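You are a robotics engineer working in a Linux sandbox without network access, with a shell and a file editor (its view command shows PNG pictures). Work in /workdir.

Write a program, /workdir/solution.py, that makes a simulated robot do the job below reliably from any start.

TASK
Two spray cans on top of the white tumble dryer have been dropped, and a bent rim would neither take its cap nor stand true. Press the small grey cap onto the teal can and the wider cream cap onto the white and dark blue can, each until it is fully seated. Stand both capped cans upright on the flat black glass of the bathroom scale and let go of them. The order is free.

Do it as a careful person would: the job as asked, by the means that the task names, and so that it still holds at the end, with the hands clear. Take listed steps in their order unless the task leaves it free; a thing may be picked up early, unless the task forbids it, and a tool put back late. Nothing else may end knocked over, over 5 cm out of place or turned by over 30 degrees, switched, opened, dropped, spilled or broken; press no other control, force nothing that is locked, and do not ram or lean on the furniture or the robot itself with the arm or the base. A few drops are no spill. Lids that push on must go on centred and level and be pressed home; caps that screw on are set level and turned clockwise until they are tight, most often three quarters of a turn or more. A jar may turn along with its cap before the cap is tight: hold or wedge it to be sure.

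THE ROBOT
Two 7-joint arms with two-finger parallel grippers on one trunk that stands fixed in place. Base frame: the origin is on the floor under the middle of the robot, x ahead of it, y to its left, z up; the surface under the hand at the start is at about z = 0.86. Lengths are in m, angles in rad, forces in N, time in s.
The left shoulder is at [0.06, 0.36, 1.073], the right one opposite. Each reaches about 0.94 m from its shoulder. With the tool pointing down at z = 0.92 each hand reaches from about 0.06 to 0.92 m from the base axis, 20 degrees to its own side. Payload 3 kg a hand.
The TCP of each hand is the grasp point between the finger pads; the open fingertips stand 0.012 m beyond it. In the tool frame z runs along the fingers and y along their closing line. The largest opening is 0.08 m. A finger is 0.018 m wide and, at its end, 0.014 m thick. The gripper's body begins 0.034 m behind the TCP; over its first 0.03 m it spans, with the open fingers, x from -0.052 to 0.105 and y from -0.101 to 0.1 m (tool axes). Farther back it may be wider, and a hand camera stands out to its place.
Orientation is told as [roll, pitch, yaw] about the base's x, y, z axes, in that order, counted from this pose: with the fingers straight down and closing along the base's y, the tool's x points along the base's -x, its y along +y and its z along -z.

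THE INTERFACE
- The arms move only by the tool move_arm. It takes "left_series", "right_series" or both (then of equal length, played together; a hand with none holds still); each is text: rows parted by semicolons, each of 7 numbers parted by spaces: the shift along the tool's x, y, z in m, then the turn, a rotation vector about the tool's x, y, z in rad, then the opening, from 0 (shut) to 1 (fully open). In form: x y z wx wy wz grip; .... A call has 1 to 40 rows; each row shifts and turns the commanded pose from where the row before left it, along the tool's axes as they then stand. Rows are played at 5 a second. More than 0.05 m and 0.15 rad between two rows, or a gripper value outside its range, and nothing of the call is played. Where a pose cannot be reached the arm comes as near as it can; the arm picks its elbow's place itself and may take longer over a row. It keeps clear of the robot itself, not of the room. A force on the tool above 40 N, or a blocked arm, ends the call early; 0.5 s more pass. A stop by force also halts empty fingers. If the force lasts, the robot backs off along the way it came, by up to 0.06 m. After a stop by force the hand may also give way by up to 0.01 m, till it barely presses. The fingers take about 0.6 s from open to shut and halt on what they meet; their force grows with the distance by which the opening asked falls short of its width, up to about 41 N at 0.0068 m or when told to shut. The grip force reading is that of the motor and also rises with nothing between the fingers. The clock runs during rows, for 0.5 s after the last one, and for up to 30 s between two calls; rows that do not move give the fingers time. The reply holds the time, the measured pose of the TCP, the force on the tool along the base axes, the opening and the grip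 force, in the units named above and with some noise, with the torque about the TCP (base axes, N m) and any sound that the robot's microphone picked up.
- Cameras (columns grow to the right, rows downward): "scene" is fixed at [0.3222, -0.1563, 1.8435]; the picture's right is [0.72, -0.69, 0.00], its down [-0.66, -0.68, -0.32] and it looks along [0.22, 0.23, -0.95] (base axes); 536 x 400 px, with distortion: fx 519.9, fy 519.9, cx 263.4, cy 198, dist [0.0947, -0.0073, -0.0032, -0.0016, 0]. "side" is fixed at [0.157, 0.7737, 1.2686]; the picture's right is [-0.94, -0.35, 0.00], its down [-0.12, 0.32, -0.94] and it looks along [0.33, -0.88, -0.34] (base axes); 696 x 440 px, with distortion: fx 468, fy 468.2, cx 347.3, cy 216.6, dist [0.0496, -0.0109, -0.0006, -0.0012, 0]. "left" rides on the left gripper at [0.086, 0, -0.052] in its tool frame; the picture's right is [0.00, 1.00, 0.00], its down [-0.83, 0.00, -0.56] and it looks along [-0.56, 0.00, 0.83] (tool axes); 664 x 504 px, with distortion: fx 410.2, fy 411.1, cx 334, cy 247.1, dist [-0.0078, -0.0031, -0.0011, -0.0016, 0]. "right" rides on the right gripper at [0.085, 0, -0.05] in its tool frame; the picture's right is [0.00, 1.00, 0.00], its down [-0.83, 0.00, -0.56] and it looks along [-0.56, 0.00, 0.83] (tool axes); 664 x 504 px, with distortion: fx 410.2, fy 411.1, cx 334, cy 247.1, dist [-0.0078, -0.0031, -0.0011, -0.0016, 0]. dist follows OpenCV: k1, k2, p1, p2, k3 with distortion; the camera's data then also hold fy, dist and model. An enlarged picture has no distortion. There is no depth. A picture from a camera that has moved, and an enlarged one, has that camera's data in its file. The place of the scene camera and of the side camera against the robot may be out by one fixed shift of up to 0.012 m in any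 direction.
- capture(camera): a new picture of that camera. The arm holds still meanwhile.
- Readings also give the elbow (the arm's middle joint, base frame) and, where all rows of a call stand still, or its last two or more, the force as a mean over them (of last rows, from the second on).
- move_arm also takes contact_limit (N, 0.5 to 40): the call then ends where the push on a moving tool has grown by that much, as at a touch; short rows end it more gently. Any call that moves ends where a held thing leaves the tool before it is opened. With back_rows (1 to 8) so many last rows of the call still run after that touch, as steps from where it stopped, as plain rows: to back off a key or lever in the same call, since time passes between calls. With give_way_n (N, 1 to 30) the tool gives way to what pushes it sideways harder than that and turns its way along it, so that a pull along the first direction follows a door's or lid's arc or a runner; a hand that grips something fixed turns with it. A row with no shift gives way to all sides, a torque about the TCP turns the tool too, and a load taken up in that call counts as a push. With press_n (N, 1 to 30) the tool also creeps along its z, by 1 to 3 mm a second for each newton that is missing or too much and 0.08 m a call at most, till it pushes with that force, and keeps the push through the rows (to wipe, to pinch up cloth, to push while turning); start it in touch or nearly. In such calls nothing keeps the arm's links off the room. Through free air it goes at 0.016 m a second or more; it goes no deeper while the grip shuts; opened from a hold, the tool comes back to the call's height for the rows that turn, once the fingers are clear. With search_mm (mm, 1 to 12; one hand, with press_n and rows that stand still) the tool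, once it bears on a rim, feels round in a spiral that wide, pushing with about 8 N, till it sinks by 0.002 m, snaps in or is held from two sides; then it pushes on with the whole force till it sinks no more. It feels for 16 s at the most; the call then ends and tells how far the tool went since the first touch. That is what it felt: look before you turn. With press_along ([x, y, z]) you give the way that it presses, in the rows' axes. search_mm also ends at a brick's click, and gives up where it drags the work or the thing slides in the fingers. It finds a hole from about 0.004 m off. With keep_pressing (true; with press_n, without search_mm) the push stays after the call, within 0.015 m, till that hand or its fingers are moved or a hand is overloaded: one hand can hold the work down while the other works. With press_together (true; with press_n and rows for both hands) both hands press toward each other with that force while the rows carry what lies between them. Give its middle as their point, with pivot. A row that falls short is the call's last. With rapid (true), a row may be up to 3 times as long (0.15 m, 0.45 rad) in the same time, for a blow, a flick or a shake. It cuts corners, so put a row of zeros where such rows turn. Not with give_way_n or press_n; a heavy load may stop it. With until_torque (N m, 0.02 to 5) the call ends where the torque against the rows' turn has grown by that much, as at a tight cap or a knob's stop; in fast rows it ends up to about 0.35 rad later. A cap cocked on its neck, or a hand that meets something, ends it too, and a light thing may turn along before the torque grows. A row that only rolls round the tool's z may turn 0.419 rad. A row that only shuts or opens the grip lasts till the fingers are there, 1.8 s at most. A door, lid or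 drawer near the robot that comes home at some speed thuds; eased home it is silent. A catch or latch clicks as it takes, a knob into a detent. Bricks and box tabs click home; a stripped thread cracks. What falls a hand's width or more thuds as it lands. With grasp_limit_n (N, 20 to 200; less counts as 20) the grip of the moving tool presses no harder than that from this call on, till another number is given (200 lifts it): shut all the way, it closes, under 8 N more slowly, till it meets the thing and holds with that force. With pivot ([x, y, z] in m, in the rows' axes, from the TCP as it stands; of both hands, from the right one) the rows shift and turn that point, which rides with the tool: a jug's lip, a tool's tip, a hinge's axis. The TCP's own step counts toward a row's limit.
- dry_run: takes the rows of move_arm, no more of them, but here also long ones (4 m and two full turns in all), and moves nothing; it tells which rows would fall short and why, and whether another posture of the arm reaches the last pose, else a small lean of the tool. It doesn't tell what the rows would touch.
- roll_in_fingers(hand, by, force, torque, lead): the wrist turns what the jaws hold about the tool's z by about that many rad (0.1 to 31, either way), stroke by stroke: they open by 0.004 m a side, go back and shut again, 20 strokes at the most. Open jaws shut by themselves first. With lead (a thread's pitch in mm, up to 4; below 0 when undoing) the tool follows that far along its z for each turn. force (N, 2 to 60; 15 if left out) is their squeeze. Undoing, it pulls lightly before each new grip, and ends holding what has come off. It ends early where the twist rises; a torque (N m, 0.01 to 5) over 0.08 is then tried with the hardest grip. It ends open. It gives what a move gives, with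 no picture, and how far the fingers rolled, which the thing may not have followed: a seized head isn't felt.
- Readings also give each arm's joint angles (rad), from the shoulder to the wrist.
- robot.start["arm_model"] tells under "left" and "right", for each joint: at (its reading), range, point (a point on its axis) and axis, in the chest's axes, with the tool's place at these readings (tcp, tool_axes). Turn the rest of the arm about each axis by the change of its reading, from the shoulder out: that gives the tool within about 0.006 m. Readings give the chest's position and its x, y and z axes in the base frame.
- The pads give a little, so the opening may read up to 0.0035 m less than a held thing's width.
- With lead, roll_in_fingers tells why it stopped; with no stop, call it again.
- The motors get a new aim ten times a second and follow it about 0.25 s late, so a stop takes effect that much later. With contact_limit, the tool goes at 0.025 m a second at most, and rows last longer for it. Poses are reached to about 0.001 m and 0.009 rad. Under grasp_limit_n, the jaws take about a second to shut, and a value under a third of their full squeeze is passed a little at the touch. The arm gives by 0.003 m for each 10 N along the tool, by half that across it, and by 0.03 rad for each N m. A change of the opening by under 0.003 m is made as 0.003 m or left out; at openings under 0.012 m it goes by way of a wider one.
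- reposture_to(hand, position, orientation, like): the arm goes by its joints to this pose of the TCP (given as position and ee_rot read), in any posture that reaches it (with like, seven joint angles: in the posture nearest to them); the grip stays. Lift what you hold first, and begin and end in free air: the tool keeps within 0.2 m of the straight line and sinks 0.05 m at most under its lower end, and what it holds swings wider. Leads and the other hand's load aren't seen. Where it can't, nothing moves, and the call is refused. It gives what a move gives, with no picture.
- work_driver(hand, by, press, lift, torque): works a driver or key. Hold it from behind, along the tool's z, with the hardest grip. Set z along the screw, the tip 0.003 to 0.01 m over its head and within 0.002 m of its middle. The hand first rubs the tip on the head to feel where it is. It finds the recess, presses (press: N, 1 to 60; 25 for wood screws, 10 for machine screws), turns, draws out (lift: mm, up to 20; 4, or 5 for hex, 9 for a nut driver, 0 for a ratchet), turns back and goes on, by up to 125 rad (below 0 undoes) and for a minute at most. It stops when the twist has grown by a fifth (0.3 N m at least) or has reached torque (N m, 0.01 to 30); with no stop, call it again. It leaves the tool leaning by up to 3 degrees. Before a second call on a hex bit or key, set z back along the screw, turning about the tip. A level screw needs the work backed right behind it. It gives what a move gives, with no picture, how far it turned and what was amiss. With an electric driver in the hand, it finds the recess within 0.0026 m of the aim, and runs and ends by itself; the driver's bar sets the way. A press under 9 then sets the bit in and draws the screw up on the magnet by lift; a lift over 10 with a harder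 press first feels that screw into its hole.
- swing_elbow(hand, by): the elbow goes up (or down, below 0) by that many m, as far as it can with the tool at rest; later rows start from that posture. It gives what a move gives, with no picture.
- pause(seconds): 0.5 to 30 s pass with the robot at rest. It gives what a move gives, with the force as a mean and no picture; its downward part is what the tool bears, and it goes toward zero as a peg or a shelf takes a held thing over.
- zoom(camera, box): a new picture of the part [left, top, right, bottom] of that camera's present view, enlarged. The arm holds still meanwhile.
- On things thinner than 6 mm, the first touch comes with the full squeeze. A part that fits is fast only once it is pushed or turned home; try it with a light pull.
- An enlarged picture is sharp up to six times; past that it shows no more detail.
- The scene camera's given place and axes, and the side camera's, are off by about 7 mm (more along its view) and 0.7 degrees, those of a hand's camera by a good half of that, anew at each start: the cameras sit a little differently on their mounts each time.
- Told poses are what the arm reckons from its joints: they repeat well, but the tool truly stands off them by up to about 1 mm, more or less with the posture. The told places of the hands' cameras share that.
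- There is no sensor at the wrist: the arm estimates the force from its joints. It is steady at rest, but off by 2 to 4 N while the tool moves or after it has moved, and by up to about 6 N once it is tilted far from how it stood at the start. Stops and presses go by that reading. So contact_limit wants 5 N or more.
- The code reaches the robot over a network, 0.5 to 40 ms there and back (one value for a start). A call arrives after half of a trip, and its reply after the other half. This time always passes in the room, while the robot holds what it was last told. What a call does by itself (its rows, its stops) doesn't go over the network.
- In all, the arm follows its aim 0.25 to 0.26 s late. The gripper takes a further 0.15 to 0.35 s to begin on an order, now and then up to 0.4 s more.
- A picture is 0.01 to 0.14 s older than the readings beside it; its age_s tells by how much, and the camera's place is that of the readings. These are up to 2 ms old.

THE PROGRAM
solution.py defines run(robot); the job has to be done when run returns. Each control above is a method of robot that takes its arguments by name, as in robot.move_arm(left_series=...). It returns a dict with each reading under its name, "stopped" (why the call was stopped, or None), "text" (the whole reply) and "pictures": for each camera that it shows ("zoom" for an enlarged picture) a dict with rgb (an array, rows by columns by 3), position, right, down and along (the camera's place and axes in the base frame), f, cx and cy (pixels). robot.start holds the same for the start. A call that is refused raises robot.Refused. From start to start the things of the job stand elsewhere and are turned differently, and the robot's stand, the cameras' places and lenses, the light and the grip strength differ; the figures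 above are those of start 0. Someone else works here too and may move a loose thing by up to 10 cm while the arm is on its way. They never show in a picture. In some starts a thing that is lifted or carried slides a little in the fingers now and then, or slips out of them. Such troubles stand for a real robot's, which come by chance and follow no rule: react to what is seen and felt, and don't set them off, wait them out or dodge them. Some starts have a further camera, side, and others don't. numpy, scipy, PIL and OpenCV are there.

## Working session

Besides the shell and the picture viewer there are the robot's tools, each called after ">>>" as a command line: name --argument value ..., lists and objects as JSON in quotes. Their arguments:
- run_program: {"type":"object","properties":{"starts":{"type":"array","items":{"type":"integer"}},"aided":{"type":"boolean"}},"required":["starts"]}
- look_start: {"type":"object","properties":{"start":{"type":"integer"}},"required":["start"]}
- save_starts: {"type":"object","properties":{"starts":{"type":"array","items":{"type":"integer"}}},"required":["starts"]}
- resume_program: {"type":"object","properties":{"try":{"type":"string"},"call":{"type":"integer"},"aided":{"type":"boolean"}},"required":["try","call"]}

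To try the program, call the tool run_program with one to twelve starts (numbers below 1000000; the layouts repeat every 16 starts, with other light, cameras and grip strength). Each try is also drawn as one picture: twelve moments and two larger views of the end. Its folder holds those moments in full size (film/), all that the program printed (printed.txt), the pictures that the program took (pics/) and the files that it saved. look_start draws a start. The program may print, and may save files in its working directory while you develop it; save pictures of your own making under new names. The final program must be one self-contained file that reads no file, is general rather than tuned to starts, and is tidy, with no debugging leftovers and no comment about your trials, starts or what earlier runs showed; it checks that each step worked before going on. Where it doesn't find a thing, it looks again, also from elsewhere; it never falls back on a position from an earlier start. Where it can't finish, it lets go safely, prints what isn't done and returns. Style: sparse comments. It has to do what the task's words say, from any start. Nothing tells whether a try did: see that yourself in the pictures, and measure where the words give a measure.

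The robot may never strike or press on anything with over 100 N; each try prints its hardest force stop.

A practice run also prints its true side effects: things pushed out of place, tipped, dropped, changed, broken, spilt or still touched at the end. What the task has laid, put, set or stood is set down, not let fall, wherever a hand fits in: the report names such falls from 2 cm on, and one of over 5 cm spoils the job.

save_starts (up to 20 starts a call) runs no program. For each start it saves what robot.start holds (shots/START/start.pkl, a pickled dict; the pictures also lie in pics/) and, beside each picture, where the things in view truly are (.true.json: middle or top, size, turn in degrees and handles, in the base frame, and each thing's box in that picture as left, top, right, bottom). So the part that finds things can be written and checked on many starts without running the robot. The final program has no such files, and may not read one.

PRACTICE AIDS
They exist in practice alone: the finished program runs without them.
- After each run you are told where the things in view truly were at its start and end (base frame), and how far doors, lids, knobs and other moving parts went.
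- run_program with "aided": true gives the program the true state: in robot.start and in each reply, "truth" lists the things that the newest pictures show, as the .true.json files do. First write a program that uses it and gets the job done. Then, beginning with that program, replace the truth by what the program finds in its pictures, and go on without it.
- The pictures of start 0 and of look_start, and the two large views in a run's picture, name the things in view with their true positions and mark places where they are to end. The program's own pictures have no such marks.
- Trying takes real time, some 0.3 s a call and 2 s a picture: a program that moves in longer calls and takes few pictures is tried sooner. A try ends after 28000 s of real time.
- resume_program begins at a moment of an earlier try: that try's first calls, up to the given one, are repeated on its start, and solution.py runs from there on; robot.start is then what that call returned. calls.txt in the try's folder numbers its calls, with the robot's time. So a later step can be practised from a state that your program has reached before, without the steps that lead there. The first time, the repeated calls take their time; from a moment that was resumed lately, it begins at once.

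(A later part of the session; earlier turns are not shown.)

>>> run_program --starts '[344,345,346,347,348,349,350,351]' --aided true

```text
start 344: the program ran to its end; ended at 247 s after 166 calls; force stops 0; side effects: none; picture: runs/020_start344/film.png
truly, at the start (base frame, m): air freshener bottle middle [0.42, 0.128, 0.94], turned 155.0 degrees; bathroom scale pan top [0.612, 0.282, 0.874], turned 90.0 degrees; air freshener can middle [0.598, -0.105, 0.947], turned 111.0 degrees; air freshener nozzle middle [0.42, 0.128, 1.041], slid to -0.0 (shut 0.0, open 0.004); softener bottle middle [0.805, 0.221, 1.526], turned -98.0 degrees; softener bottle middle [0.807, 0.129, 1.526], turned -96.0 degrees; air freshener cap middle [0.47, -0.12, 0.87], turned 90.0 degrees; hand wash bottle middle [0.808, -0.073, 1.495], turned -82.0 degrees; wash booster bottle middle [0.812, -0.179, 1.516], turned -88.0 degrees; white vinegar bottle middle [0.811, 0.03, 1.526], turned -96.0 degrees; bathroom scale middle [0.63, 0.282, 0.862], turned 90.0 degrees
truly, at the end (base frame, m): air freshener bottle middle [0.558, 0.203, 0.964], turned 169.0 degrees; bathroom scale pan top [0.612, 0.282, 0.874], turned 90.0 degrees; air freshener can middle [0.668, 0.205, 0.971], turned 108.0 degrees; laundry tongs middle [0.36, -0.424, 0.875], turned 90.0 degrees
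truly, parts that move: air freshener nozzle slides from 0 (shut) to 4 (open) mm: -0 at the start, -0 to -0 on the way, -0 at the end; tumble dryer water tank slides from 0 (shut) to 200 (open) mm: 0 at the start, 0 to 0 on the way, 0 at the end; tumble dryer program dial turns from 0 (shut) to 315 (open) degrees: -0 at the start, -0 to -0 on the way, -0 at the end; tumble dryer power button slides from 0 (shut) to 2 (open) mm: -0 at the start, -0 to -0 on the way, -0 at the end; tumble dryer start button slides from 0 (shut) to 2 (open) mm: -0 at the start, -0 to -0 on the way, -0 at the end
Setback: DROP cream cap
Setback: DROP grey cap
Setback: DROP teal can

start 345: the program ran to its end; ended at 288 s after 184 calls; force stops 0; side effects: air freshener/cap on the floor; picture: runs/020_start345/film.png
truly, at the start (base frame, m): air freshener bottle middle [0.529, -0.118, 0.94], turned 63.0 degrees; bathroom scale pan top [0.524, 0.24, 0.874], turned 90.0 degrees; air freshener can middle [0.518, 0.034, 0.947], turned 110.0 degrees; air freshener nozzle middle [0.529, -0.118, 1.041], slid to -0.0 (shut 0.0, open 0.004); bathroom scale middle [0.542, 0.24, 0.862], turned 90.0 degrees; air freshener cap middle [0.42, -0.12, 0.87], turned 90.0 degrees; lid middle [0.642, 0.01, 0.876], turned 90.0 degrees
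truly, at the end (base frame, m): air freshener bottle middle [0.529, -0.118, 0.94], turned 63.0 degrees; bathroom scale pan top [0.524, 0.24, 0.874], turned 90.0 degrees; air freshener can middle [0.523, 0.159, 0.971], turned 107.0 degrees; ironing press lid middle [0.672, -0.6, 1.165], turned to 61.7 degrees (shut 0.0, open 62.0); laundry tongs middle [0.311, -0.424, 0.875], turned 90.0 degrees; air freshener nozzle middle [0.529, -0.118, 1.041], slid to -0.0 (shut 0.0, open 0.004)
truly, parts that move: air freshener nozzle slides from 0 (shut) to 4 (open) mm: -0 at the start, -0 to -0 on the way, -0 at the end; ironing press lid turns from 0 (shut) to 62 (open) degrees: 61.7 at the start, 61.7 to 61.7 on the way, 61.7 at the end; tumble dryer start button slides from 0 (shut) to 2 (open) mm: -0 at the start, -0 to -0 on the way, -0 at the end; tumble dryer power button slides from 0 (shut) to 2 (open) mm: -0 at the start, -0 to -0 on the way, -0 at the end; tumble dryer program dial turns from 0 (shut) to 315 (open) degrees: -0 at the start, -0 to -0 on the way, -0 at the end; tumble dryer water tank slides from 0 (shut) to 200 (open) mm: 0 at the start, 0 to 0 on the way, 0 at the end
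Setback: DROP grey cap
Setback: DROP cream cap
Setback: DROP blue can
Not done: the grey cap is not on the teal can.
Not done: the teal can does not stand on the scale.

start 346: the program ran to its end; ended at 310 s after 193 calls; force stops 0; side effects: none; picture: runs/020_start346/film.png
truly, at the start (base frame, m): air freshener bottle middle [0.456, 0.129, 0.94], turned 48.0 degrees; bathroom scale pan top [0.562, 0.334, 0.874], turned 90.0 degrees; air freshener can middle [0.799, -0.08, 0.947], turned 5.0 degrees; air freshener nozzle middle [0.456, 0.129, 1.041], slid to -0.0 (shut 0.0, open 0.004); air freshener cap middle [0.42, -0.07, 0.87], turned 90.0 degrees; bathroom scale middle [0.58, 0.334, 0.862], turned 90.0 degrees; laundry tongs middle [0.311, -0.374, 0.875], turned 90.0 degrees; ironing press lid middle [0.672, -0.55, 1.165], turned to 61.7 degrees (shut 0.0, open 62.0)
truly, at the end (base frame, m): air freshener bottle middle [0.499, 0.255, 0.964], turned 50.0 degrees; bathroom scale pan top [0.562, 0.334, 0.874], turned 90.0 degrees; air freshener can middle [0.608, 0.253, 0.971], turned 100.0 degrees; ironing press lid middle [0.672, -0.55, 1.165], turned to 61.7 degrees (shut 0.0, open 62.0); air freshener cap middle [0.499, 0.255, 1.067], turned -48.0 degrees; air freshener nozzle middle [0.499, 0.255, 1.065], slid to -0.0 (shut 0.0, open 0.004); laundry tongs middle [0.311, -0.374, 0.875], turned 90.0 degrees; linen napkin middle [0.596, -0.546, 0.971], its own corners [[0.711, -0.674, 0.971], [0.72, -0.441, 0.972], [0.498, -0.426, 0.971], [0.488, -0.661, 0.972]], 100% lying open
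truly, parts that move: air freshener nozzle slides from 0 (shut) to 4 (open) mm: -0 at the start, -0 to -0 on the way, -0 at the end; ironing press lid turns from 0 (shut) to 62 (open) degrees: 61.7 at the start, 61.7 to 61.7 on the way, 61.7 at the end; tumble dryer water tank slides from 0 (shut) to 200 (open) mm: 0 at the start, 0 to 0 on the way, 0 at the end; tumble dryer program dial turns from 0 (shut) to 315 (open) degrees: -0 at the start, -0 to -0 on the way, -0 at the end; tumble dryer power button slides from 0 (shut) to 2 (open) mm: -0 at the start, -0 to -0 on the way, -0 at the end; tumble dryer start button slides from 0 (shut) to 2 (open) mm: -0 at the start, -0 to -0 on the way, -0 at the end
Setback: DROP cream cap
Setback: DROP blue can
Setback: DROP grey cap

start 347: the program ran to its end; ended at 106 s after 63 calls; force stops 0; side effects: air freshener tipped; picture: runs/020_start347/film.png
truly, at the start (base frame, m): air freshener bottle middle [0.604, -0.024, 0.94], turned -69.0 degrees; bathroom scale pan top [0.743, 0.29, 0.874], turned 90.0 degrees; air freshener can middle [0.708, -0.005, 0.947], turned 92.0 degrees; air freshener nozzle middle [0.604, -0.024, 1.041], slid to -0.0 (shut 0.0, open 0.004); air freshener cap middle [0.47, -0.07, 0.87], turned 90.0 degrees; bathroom scale middle [0.761, 0.29, 0.862], turned 90.0 degrees; laundry tongs middle [0.361, -0.374, 0.875], turned 90.0 degrees; ironing press lid middle [0.722, -0.55, 1.165], turned to 61.7 degrees (shut 0.0, open 62.0); linen napkin middle [0.646, -0.546, 0.971], its own corners [[0.761, -0.674, 0.971], [0.77, -0.441, 0.972], [0.548, -0.426, 0.971], [0.538, -0.661, 0.972]], 100% lying open
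truly, at the end (base frame, m): air freshener bottle middle [0.713, 0.071, 0.884], turned 136.0 degrees; bathroom scale pan top [0.743, 0.29, 0.874], turned 90.0 degrees; air freshener can middle [0.71, -0.006, 0.948], turned 89.0 degrees; laundry tongs middle [0.361, -0.374, 0.875], turned 90.0 degrees; ironing press lid middle [0.722, -0.55, 1.165], turned to 61.7 degrees (shut 0.0, open 62.0)
truly, parts that move: air freshener nozzle slides from 0 (shut) to 4 (open) mm: -0 at the start, -0 to -0 on the way, -0 at the end; ironing press lid turns from 0 (shut) to 62 (open) degrees: 61.7 at the start, 61.7 to 61.7 on the way, 61.7 at the end; tumble dryer start button slides from 0 (shut) to 2 (open) mm: -0 at the start, -0 to -0 on the way, -0 at the end; tumble dryer power button slides from 0 (shut) to 2 (open) mm: -0 at the start, -0 to -0 on the way, -0 at the end; tumble dryer program dial turns from 0 (shut) to 315 (open) degrees: -0 at the start, -0 to -0 on the way, -0 at the end; tumble dryer water tank slides from 0 (shut) to 200 (open) mm: 0 at the start, 0 to 0 on the way, 0 at the end
Setback: DROP grey cap
Setback: DROP teal can
Not done: the teal can does not stand on the scale.
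Not done: the cream cap is not on the blue can.
Not done: the blue can does not stand on the scale.

start 348: the program ran to its end; ended at 213 s after 138 calls; force stops 0; side effects: none; picture: runs/020_start348/film.png
truly, at the start (base frame, m): air freshener bottle middle [0.392, -0.041, 0.94], turned 159.0 degrees; bathroom scale pan top [0.612, 0.176, 0.874], turned 90.0 degrees; air freshener can middle [0.5, -0.049, 0.947], turned 148.0 degrees; air freshener nozzle middle [0.392, -0.041, 1.041], slid to -0.0 (shut 0.0, open 0.004); air freshener cap middle [0.47, -0.12, 0.87], turned 90.0 degrees; bathroom scale middle [0.63, 0.176, 0.862], turned 90.0 degrees
truly, at the end (base frame, m): air freshener bottle middle [0.552, 0.096, 0.964], turned 167.0 degrees; bathroom scale pan top [0.612, 0.176, 0.874], turned 90.0 degrees; air freshener can middle [0.663, 0.096, 0.971], turned 152.0 degrees; laundry tongs middle [0.36, -0.424, 0.875], turned 90.0 degrees
truly, parts that move: air freshener nozzle slides from 0 (shut) to 4 (open) mm: -0 at the start, -0 to -0 on the way, -0 at the end; tumble dryer power button slides from 0 (shut) to 2 (open) mm: -0 at the start, -0 to -0 on the way, -0 at the end; tumble dryer start button slides from 0 (shut) to 2 (open) mm: -0 at the start, -0 to -0 on the way, -0 at the end; tumble dryer program dial turns from 0 (shut) to 315 (open) degrees: -0 at the start, -0 to -0 on the way, -0 at the end; tumble dryer water tank slides from 0 (shut) to 200 (open) mm: 0 at the start, 0 to 0 on the way, 0 at the end
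Setback: DROP cream cap
Setback: DROP grey cap

start 349: the program ran to its end; ended at 313 s after 188 calls; force stops 0; side effects: polish aerosol/cap was dropped, not set down; air freshener/cap was dropped, not set down; picture: runs/020_start349/film.png
truly, at the start (base frame, m): air freshener bottle middle [0.486, -0.013, 0.94], turned -76.0 degrees; bathroom scale pan top [0.7, 0.24, 0.874], turned 90.0 degrees; air freshener can middle [0.652, -0.072, 0.947], turned -82.0 degrees; air freshener nozzle middle [0.486, -0.013, 1.041], slid to -0.0 (shut 0.0, open 0.004); air freshener cap middle [0.52, -0.12, 0.87], turned 90.0 degrees; laundry tongs middle [0.41, -0.424, 0.875], turned 90.0 degrees; softener bottle middle [0.855, 0.221, 1.526], turned -98.0 degrees; ironing press lid middle [0.772, -0.6, 1.165], turned to 61.7 degrees (shut 0.0, open 62.0)
truly, at the end (base frame, m): air freshener bottle middle [0.646, 0.322, 0.964], turned -99.0 degrees; bathroom scale pan top [0.7, 0.24, 0.874], turned 90.0 degrees; air freshener can middle [0.647, 0.162, 0.971], turned -80.0 degrees; laundry tongs middle [0.41, -0.424, 0.875], turned 90.0 degrees
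truly, parts that move: air freshener nozzle slides from 0 (shut) to 4 (open) mm: -0 at the start, -0 to -0 on the way, -0 at the end; ironing press lid turns from 0 (shut) to 62 (open) degrees: 61.7 at the start, 61.7 to 61.7 on the way, 61.7 at the end; tumble dryer power button slides from 0 (shut) to 2 (open) mm: -0 at the start, -0 to -0 on the way, -0 at the end; tumble dryer program dial turns from 0 (shut) to 315 (open) degrees: -0 at the start, -0 to -0 on the way, -0 at the end; tumble dryer start button slides from 0 (shut) to 2 (open) mm: -0 at the start, -0 to -0 on the way, -0 at the end; tumble dryer water tank slides from 0 (shut) to 200 (open) mm: 0 at the start, 0 to 0 on the way, 0 at the end
Setback: DROP cream cap
Setback: DROP blue can
Setback: DROP grey cap

start 350: the program ran to its end; ended at 309 s after 189 calls; force stops 0; side effects: none; picture: runs/020_start350/film.png
truly, at the start (base frame, m): air freshener bottle middle [0.427, 0.009, 0.94], turned 175.0 degrees; bathroom scale pan top [0.492, 0.29, 0.874], turned 90.0 degrees; air freshener can middle [0.713, -0.066, 0.947], turned -10.0 degrees; air freshener nozzle middle [0.427, 0.009, 1.041], slid to -0.0 (shut 0.0, open 0.004); air freshener cap middle [0.47, -0.07, 0.87], turned 90.0 degrees; bathroom scale middle [0.51, 0.29, 0.862], turned 90.0 degrees; lid middle [0.61, 0.06, 0.876], turned 90.0 degrees
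truly, at the end (base frame, m): air freshener bottle middle [0.434, 0.211, 0.964], turned -178.0 degrees; bathroom scale pan top [0.492, 0.29, 0.874], turned 90.0 degrees; air freshener can middle [0.543, 0.21, 0.971], turned -8.0 degrees; laundry tongs middle [0.361, -0.374, 0.875], turned 90.0 degrees; air freshener cap middle [0.434, 0.211, 1.067], turned 140.0 degrees; air freshener nozzle middle [0.434, 0.211, 1.065], slid to -0.0 (shut 0.0, open 0.004); ironing press lid middle [0.722, -0.55, 1.165], turned to 61.7 degrees (shut 0.0, open 62.0)
truly, parts that move: air freshener nozzle slides from 0 (shut) to 4 (open) mm: -0 at the start, -0 to -0 on the way, -0 at the end; ironing press lid turns from 0 (shut) to 62 (open) degrees: 61.7 at the start, 61.7 to 61.7 on the way, 61.7 at the end; tumble dryer start button slides from 0 (shut) to 2 (open) mm: -0 at the start, -0 to -0 on the way, -0 at the end; tumble dryer power button slides from 0 (shut) to 2 (open) mm: -0 at the start, -0 to -0 on the way, -0 at the end; tumble dryer program dial turns from 0 (shut) to 315 (open) degrees: -0 at the start, -0 to -0 on the way, -0 at the end; tumble dryer water tank slides from 0 (shut) to 200 (open) mm: 0 at the start, 0 to 0 on the way, 0 at the end
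Setback: DROP grey cap
Setback: DROP cream cap
Setback: DROP blue can

start 351: the program ran to its end; ended at 336 s after 217 calls; force stops 0; side effects: air freshener/cap was dropped, not set down; polish aerosol/cap was dropped, not set down; picture: runs/020_start351/film.png
truly, at the start (base frame, m): air freshener bottle middle [0.529, 0.019, 0.94], turned 179.0 degrees; bathroom scale pan top [0.714, 0.29, 0.874], turned 90.0 degrees; air freshener can middle [0.607, -0.003, 0.947], turned -85.0 degrees; air freshener nozzle middle [0.529, 0.019, 1.041], slid to -0.0 (shut 0.0, open 0.004); air freshener cap middle [0.42, -0.07, 0.87], turned 90.0 degrees; hand wash bottle middle [0.758, -0.023, 1.495], turned -82.0 degrees; softener bottle middle [0.755, 0.271, 1.526], turned -98.0 degrees; softener bottle middle [0.757, 0.179, 1.526], turned -96.0 degrees; bathroom scale middle [0.732, 0.29, 0.862], turned 90.0 degrees; white vinegar bottle middle [0.761, 0.08, 1.526], turned -96.0 degrees
truly, at the end (base frame, m): air freshener bottle middle [0.655, 0.369, 0.964], turned -143.0 degrees; bathroom scale pan top [0.714, 0.29, 0.874], turned 90.0 degrees; air freshener can middle [0.653, 0.207, 0.971], turned -76.0 degrees; ironing press lid middle [0.672, -0.55, 1.165], turned to 61.7 degrees (shut 0.0, open 62.0); laundry tongs middle [0.31, -0.374, 0.875], turned 90.0 degrees; air freshener cap middle [0.655, 0.369, 1.067], turned 94.0 degrees; air freshener nozzle middle [0.655, 0.369, 1.065], slid to -0.0 (shut 0.0, open 0.004); linen napkin middle [0.596, -0.546, 0.971], its own corners [[0.711, -0.675, 0.971], [0.72, -0.441, 0.972], [0.498, -0.426, 0.971], [0.488, -0.661, 0.972]], 100% lying open
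truly, parts that move: air freshener nozzle slides from 0 (shut) to 4 (open) mm: -0 at the start, -0 to -0 on the way, -0 at the end; ironing press lid turns from 0 (shut) to 62 (open) degrees: 61.7 at the start, 61.7 to 61.7 on the way, 61.7 at the end; tumble dryer start button slides from 0 (shut) to 2 (open) mm: -0 at the start, -0 to -0 on the way, -0 at the end; tumble dryer power button slides from 0 (shut) to 2 (open) mm: -0 at the start, -0 to -0 on the way, -0 at the end; tumble dryer program dial turns from 0 (shut) to 315 (open) degrees: -0 at the start, -0 to -0 on the way, -0 at the end; tumble dryer water tank slides from 0 (shut) to 200 (open) mm: 0 at the start, 0 to 0 on the way, 0 at the end
Setback: DROP grey cap
Setback: DROP teal can
Setback: DROP cream cap
Setback: DROP blue can
```

```bash
cd /workdir; ls; wc -l src/*; ls tries 2>/dev/null | tail -5; cat build.py
```

```text
a.txt
b.txt
base.py
build.py
cal0.py
cal1.py
cal2.py
col0.py
col1.py
data.py
ed.py
ev1.py
ev10.py
ev11.py
ev12.py
ev13.py
ev14.py
ev15.py
ev2.py
ev3.py
ev4.py
ev5.py
ev6.py
ev7.py
ev8.py
ev9.py
grid.py
lay.py
lay2.py
ld.py
m.png
m2.png
m_left.png
m_right.png
m_scene.png
m_side.png
mont.py
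o1.pkl
o2.pkl
ov.py
ov2.py
pads.npy
pics
prof.pkl
prof.py
rep.py
rp.py
runs
shots
slides.py
sm.pkl
smp.py
solution.py
src
src_v1
src_v2
start0
t1.py
t2.py
t3.py
t4.py
t5.py
tab.py
tr.sh
v1.py
v2.py
v3.py
v4.py
v5.py
v6.py
v7.py
v8.py
v9.py
   101 src/body.py
    52 src/dev.py
   189 src/eyes.py
    34 src/eyes_truth.py
    13 src/h_drop.py
    56 src/h_fall.py
    45 src/h_flip.py
    38 src/h_samp.py
    19 src/h_zoom.py
   334 src/job.py
   114 src/kin.py
   364 src/plan.py
   439 src/sight.py
   167 src/world.py
  1965 total
import sys,re
mode=sys.argv[1]
mods=['kin','world','plan','body']+(['eyes_truth'] if mode=='truth' else ['sight','eyes'])+['job']+([] if mode=='final' else ['dev'])+sys.argv[2:]
local=('kin','world','plan','body','eyes','sight','job')
imports=[];parts=[]
for m in mods:
    out=[]
    for l in open(f'src/{m}.py').read().split('\n'):
        if re.match(r'(from|import) ',l):
            if l.split()[1] not in local and l not in imports: imports.append(l)
        else: out.append(l)
    parts.append('\n'.join(out).strip('\n'))
std=sorted(l for l in imports if l.split()[1] in('copy','collections','itertools'))
rest=sorted((l for l in imports if l not in std),key=lambda l:(l.startswith('from'),l))
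head=open('src/head.txt').read() if mode=='final' else ''
open('solution.py','w').write(head+'\n'.join(sorted(std,key=lambda l:l.startswith('from')))+'\n\n'+'\n'.join(rest)+'\n\n'+'\n\n\n'.join(parts)+'\n')
```

```bash
cd /workdir; cat src/job.py
```

```text
from body import *
from eyes import *

CAMERA, CAMERA_AXIS = np.array([0.086, 0, -0.052]), np.array([-0.56, 0, 0.83])
LOOKOUTS = [("right", (0.42, -0.1, 1.28, 0.3, -0.1)), ("left", (0.42, 0.3, 1.28, -0.3, -0.1)),
            ("right", (0.45, -0.25, 1.25, 1.4, 0)), ("left", (0.55, 0.45, 1.25, -1.5, 0.1))]
# Where a cap that lands on its can's collar is tried next: (way round, distance).
SEARCH = [(0, 0)] + [(k * np.pi / 3 + 150 * reach, reach) for reach in (0.0018, 0.0035) for k in range(6)]


def viewpoints(pose, target, most, hold=None):
    """Poses within that distance of the given one, best first for a clear look at the target."""
    shifts = (grid((most, most / 3), (most * 2 / 3, most / 3), (most / 3, most / 3)) + most / 3 * UP) @ turn(pose[3] * UP).T
    rays = target - pose[:3] - shifts - tool_axes(pose) @ CAMERA
    ways, slant = unit(rays) @ tool_axes(pose), np.arccos(-unit(rays)[:, 2])
    balls = finger_balls(2 * radius_of(hold.name) if hold else 0.08)
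    if hold:
        balls = np.r_[balls, [(*(hold.foot + h * hold.axis), radius_of(hold.name)) for h in (0.01, height_of(hold.name) - 0.01)]]
    toward = balls[:, :3] - CAMERA
    apart = (np.arccos(ways @ unit(toward).T) - 1.2 * balls[:, 3] / np.linalg.norm(toward, axis=1)).min(1)
    faults = (np.arccos(ways @ CAMERA_AXIS / 1.01) - 0.33, 0.18 - apart, 0.4 * (np.abs(slant - 0.55) - 0.3),
              np.linalg.norm(rays, axis=1) - 0.17)
    cost = np.maximum(faults, 0).sum(0) + 0.7 * np.linalg.norm(shifts, axis=1)
    return [shifted(pose, shift) for shift in shifts[np.argsort(cost)[[0, 1, 2, 4, 7, 12, 20]]]] + [pose]


def pose_for(hold, goal, near):
    """The pose close to the given one that brings the held thing to the goal."""
    ahead = heading(near[3])
    lean = np.arctan2(-hold.axis[0], -hold.axis[2]) - np.arctan2(goal.axis @ ahead, goal.axis[2])
    pose = np.r_[0, 0, 0, near[3], (lean + np.pi) % (2 * np.pi) - np.pi]
    return shifted(pose, goal.foot - tool_axes(pose) @ hold.foot)


class Job:
    """Caps both cans and stands them on the scale, with one hand at work at a time."""

    def __init__(self, robot):
        self.robot, self.world = robot, World()
        self.planner, self.body = Planner(robot.start), Body(robot)
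        self.eyes = Eyes(robot, self.body, self.planner.arms, self.world)
        self.step, self.setbacks, self.upturned = None, 0, False
        self.pressed, self.dropped = set(), set()

    def way(self, goals, **outline):
        """The corners of a clear path to the first of the goals that has one, or None."""
        body, planner = self.body, self.planner
        state = self.world, body.hand, body.joints(body.hand)
        for goal in goals:
            if body.hold:
                way = planner.carry(*state, body.hold, body.pose[body.hand], goal)
            else:
                way = planner.travel(*state, body.pose[body.hand], goal, **outline)
            if way:
                return way[0]
        return None

    def travel(self, goals, **outline):
        way = self.way(goals, **outline)
        if way is None:
            raise Trouble("no clear path")
        self.body.move(self.body.hand, way[1:], 0.025 if self.body.hold else 0.035)

    def clear(self, corners, **outline):
        body = self.body
        path = [body.pose[body.hand], *corners]
        return self.planner.route(self.world, body.hand, body.joints(body.hand), [path], count=12, **outline)

    def rise(self, height, pace=0.015):
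        self.body.move(self.body.hand, [shifted(self.body.pose[self.body.hand], height * UP)], pace, trust=1)

    def park(self):
        body, hand = self.body, self.body.hand
        if hand:
            pose, park = body.pose[hand], self.planner.park[hand]
            way = self.way([park])
            if way is None:
                way = [pose, shifted(pose, max(0, DRYER_HEIGHT + 0.28 - pose[2]) * UP), self.planner.hub[hand], park]
            body.move(hand, way[1:], 0.025 if body.hold else 0.035)
            body.hand = hand if body.hold else None

    def look_over(self):
        """With both arms parked, finds everything afresh; what is unclear is looked at from elsewhere."""
        world, body = self.world, self.body
        for name in self.eyes.doubted:
            world.places.pop(name, None)
        unclear = self.eyes.survey([name for name in SHAPES if CAN_OF.get(name) not in world.capped
                                    and not (body.hold and body.hold.name == name)])
        for hand, pose in LOOKOUTS:
            if unclear:
                body.move(hand, [np.array(pose)])
                unclear = self.eyes.survey(unclear)
                body.move(hand, [self.planner.park[hand]])

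    def begin(self):
        for hand in HANDS:
            pose, park = self.body.pose[hand], self.planner.park[hand]
            self.body.opening[hand] = 0.08
            self.body.move(hand, [np.r_[min(pose[0], 0.42), pose[1], max(pose[2], 1.22), pose[3:]], park], 0.04)

    def holds(self, name):
        width = 2 * radius_of(CAP_OF[name] if name in self.world.capped else name)
        return -0.009 < self.body.gap(self.body.hand) - width < 0.003

    def held(self):
        return held_place(self.body.hold, *self.body.measured(self.body.hand))

    def take(self, step):
        world, body, hand, name = self.world, self.body, step.hand, step.name
        hold, opening = hold_of(world, name, step.grip), opening_for(name)
        hover = shifted(step.pick, 0.06 * UP)
        high = shifted(step.pick, max(0, DRYER_HEIGHT + 0.235 - step.pick[2]) * UP)
        body.opening[hand] = 0.08
        if min(high[2], body.pose[hand][2]) > hover[2] + 0.05:
            self.travel([high, shifted(high, -0.04 * UP), hover], opening=opening)
            self.eyes.check(hand)
        self.travel(viewpoints(hover, step.pick[:3], 0.03), opening=opening)
        self.eyes.check(hand, name)
        place, pick = world.places[name], step.pick.copy()
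        if place.lying:
            pick[3] += (np.arctan2(place.axis[1], place.axis[0]) - pick[3] + np.pi / 2) % np.pi - np.pi / 2
        pick = pose_for(hold, place, pick)
        if not self.clear([shifted(pick, 0.05 * UP), pick], opening=opening, skip=(name, *world.under(name, place))):
            raise Trouble(f"no room to take the {name}")
        body.opening[hand] = opening
        body.move(hand, [shifted(pick, 0.05 * UP), shifted(pick, 0.036 * UP)], 0.015)
        self.eyes.doubted.add(name)
        if body.feel(hand, pick, 0.005, 8):
            raise Trouble(f"touched something on the way down to the {name}")
        body.fingers(hand, 0)
        if not self.holds(name):
            raise Trouble(f"the fingers missed the {name}")
        self.eyes.doubted.discard(name)
        position, axes = body.measured(hand)
        body.hold = Hold(name, (place.foot - position) @ axes * (1, 0, 1), hold.axis)
        del world.places[name]
        if not world.under(name, place):
            self.rise(CARRY_GAP, 0.005)

    def let_go(self):
        body = self.body
        body.fingers(body.hand, opening_for(body.hold.name))
        body.hold = None
        self.rise(0.055)

    def set_down(self):
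        world, body, hand, name = self.world, self.body, self.body.hand, self.body.hold.name
        if 0.8 < self.held().axis[2] < 0.996:
            body.move(hand, [pose_for(body.hold, Place(self.held().at(0.006)), body.pose[hand])], 0.005)
        place = self.held()
        lowest = min(place.foot[2], place.at(world.height(name))[2]) - place.lying * radius_of(name)
        drop = lowest - world.floor(place.foot)
        touched = drop > 0.025 and body.feel(hand, shifted(body.pose[hand], (0.02 - drop) * UP), 0.005)
        if not touched and not body.feel(hand, shifted(body.pose[hand], -0.055 * UP), 0.0015, 5):
            raise Trouble(f"the {name} did not come to rest")
        world.places[name] = self.held().reversed(name) if self.upturned else self.held()
        self.eyes.ends[name] = 3 * world.places[name].axis
        self.let_go()

    def slid(self):
        """Looks whether the held thing has slid in the fingers, and if so follows it; gives how far it sank."""
        body, before = self.body, self.held()
        hold = self.eyes.held()
        if hold and (abs((hold.foot - body.hold.foot) @ hold.axis) > 0.0035 or hold.axis @ body.hold.axis < 0.998):
            body.hold = hold
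        return before.foot[2] - self.held().foot[2]

    def shift(self, step):
        """Carries the held thing to its goal, a can in short stages just above the tops, and sets it down."""
        world, body, hand, name = self.world, self.body, step.hand, step.name
        sunk = self.slid()
        way = self.way([shifted(pose_for(body.hold, step.goal, step.put), CARRY_GAP * UP)])
        if way is None:
            raise Trouble(f"no clear path with the {name}")
        if name in CAP_OF:
            lift = 0
            for stage in np.array_split(resample(way, 60), int(path_length(way).sum() / 0.07) + 1):
                if sunk + lift > 0.006 and self.may_stand():
                    raise Trouble(f"the {name} slid in the fingers")
                body.move(hand, stage + (0, 0, lift, 0, 0), 0.014)
                lift += self.slid()
        else:
            body.move(hand, way[1:], 0.025)
            self.slid()
        self.eyes.check(hand)
        self.set_down()
        self.eyes.check(hand, name)

    def may_stand(self):
        name, place = self.body.hold.name, self.held()
        return place.upright and place.foot[2] < DRYER_HEIGHT + 0.07 and self.world.bears(name, place.foot)

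    def approach(self, step, can):
        """Measures the can and the held cap in one picture, and brings the cap just above the nozzle."""
        world, body, hand = self.world, self.body, step.hand
        self.travel(viewpoints(hover_for(world, step), world.places[can].at(0.18), 0.09, body.hold))
        body.hold = self.eyes.held(self.eyes.check(hand, can)) or body.hold
        seat = pose_for(body.hold, Place(world.places[can].at(SEAT[can])), step.put)
        above = shifted(seat, (height_of(can) - SEAT[can] + 0.022) * UP)
        if not self.clear([above, seat], hold=body.hold, skip=(can,)):
            raise Trouble(f"no room over the {can}")
        body.move(hand, [above], 0.015)
        body.move(hand, [shifted(above, -0.008 * UP)], 0.008, trust=0.6)

    def lower(self, step, can):
        """Lowers the cap till it bears on its seat; where it lands on the collar, it is tried a little aside."""
        body, hand, goal = self.body, step.hand, Place(self.world.places[can].at(SEAT[can]))
        for angle, reach in SEARCH:
            aim = shifted(pose_for(body.hold, goal, step.put), reach * heading(step.put[3] + angle))
            if reach:
                lifted = shifted(body.pose[hand], 0.006 * UP)
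                body.move(hand, [lifted, np.r_[aim[:2], lifted[2], aim[3:]]], 0.005)
            if not body.feel(hand, shifted(aim, -0.004 * UP)) and not body.feel(hand, shifted(aim, -0.02 * UP)):
                self.eyes.doubted.add(can)
                raise Trouble(f"the {step.name} did not meet the {can}")
            if self.held().foot[2] > goal.foot[2] + 0.004:
                self.slid()
            short = self.held().foot[2] - goal.foot[2]
            if short < 0.004:
                return
            if short > 0.017:
                self.upturned = step.name in self.dropped
                break
        raise Trouble(f"the {step.name} does not go on")

    def cap(self, step):
        world, body, hand, can = self.world, self.body, step.hand, CAN_OF[step.name]
        if np.linalg.norm(self.held().foot - world.places[can].at(SEAT[can])) > 0.015:
            self.approach(step, can)
        body.heard = ""
        self.lower(step, can)
        for force in (14, 22, 30):
            if "snap" not in body.heard:
                body.press(hand, force)
        if "snap" not in body.heard:
            body.feel(hand, shifted(body.pose[hand], -0.008 * UP), 0.0005, 12)
        snapped, place = "snap" in body.heard, self.held()
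        if snapped:
            world.capped.add(can)
        else:
            world.places[step.name] = place
        self.let_go()
        view = self.eyes.check(hand, can)
        if not snapped and can in self.pressed and abs(self.eyes.cap_gap(view, can)) < 0.0025:
            world.capped.add(can)
            del world.places[step.name]
        elif not snapped:
            self.pressed.add(can)
            raise Trouble(f"the {step.name} did not snap home")

    def advance(self):
        """Does the next step; tells whether there was one."""
        world, body, planner = self.world, self.body, self.planner
        if world.dryer is None:
            return False
        if body.hold:
            step = planner.onward(world, self.step, body.hold, body.joints(body.hand), body.pose[body.hand],
                                  self.setbacks > 1 or self.upturned)
        else:
            step = planner.next_step(world, {hand: body.joints(hand) for hand in HANDS}, body.pose)
        if step is None:
            return False
        if step.hand != body.hand:
            self.park()
        self.step, body.hand = step, step.hand
        if not body.hold:
            self.setbacks, self.upturned = 0, False
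            self.take(step)
        if world.under(step.name, step.goal):
            self.cap(step)
        else:
            self.shift(step)
        self.step = None
        return True

    def recover(self):
        """Gets the working hand out of whatever went wrong, and looks where everything is."""
        world, body, hand = self.world, self.body, self.body.hand
        body.wait(1)
        if body.hold and not self.holds(body.hold.name):
            name, below = body.hold.name, self.held().foot * (1, 1, 0)
            world.places[name] = Place(below + world.floor(below) * UP)
            self.eyes.doubted.add(name)
            self.dropped.add(name)
            self.eyes.ends[name], body.hold = np.zeros(3), None
        if body.hold and body.hold.name in CAP_OF:
            self.slid()
            if not self.may_stand():
                return
            self.set_down()
        if hand and not body.hold and body.opening[hand] == 0 and body.gap(hand) > 0.004:
            body.fingers(hand, min(0.08, body.gap(hand) + 0.02))
        if hand and body.pose[hand][2] < DRYER_HEIGHT + 0.23:
            body.glide(hand, [shifted(body.pose[hand], 0.05 * UP)], 0.015)
        if hand and not body.hold:
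            body.opening[hand] = 0.08
        self.park()
        self.look_over()

    def work(self):
        self.begin()
        unsure, rounds = True, 0
        while rounds < (45 if self.body.hold else 40):
            rounds += 1
            try:
                if unsure:
                    self.recover()
                idle = not self.advance()
                if idle and unsure:
                    break
                unsure = idle
            except (Trouble, self.robot.Refused) as trouble:
                print("Setback:", trouble)
                self.planner.failed += [self.step] if self.step else []
                self.setbacks, unsure = self.setbacks + 1, True
        self.finish()

    def finish(self):
        world, body = self.world, self.body
        try:
            if body.hold and world.bears(body.hold.name, self.held().foot):
                self.set_down()
            self.park()
        except (Trouble, self.robot.Refused) as trouble:
            print("Setback:", trouble)
        for can, cap in CAP_OF.items():
            if can not in world.capped:
                print(f"Not done: the {cap} is not on the {can}.")
            if can not in world.places or not world.on_glass(can):
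                print(f"Not done: the {can} does not stand on the scale.")


def run(robot):
    Job(robot).work()
```

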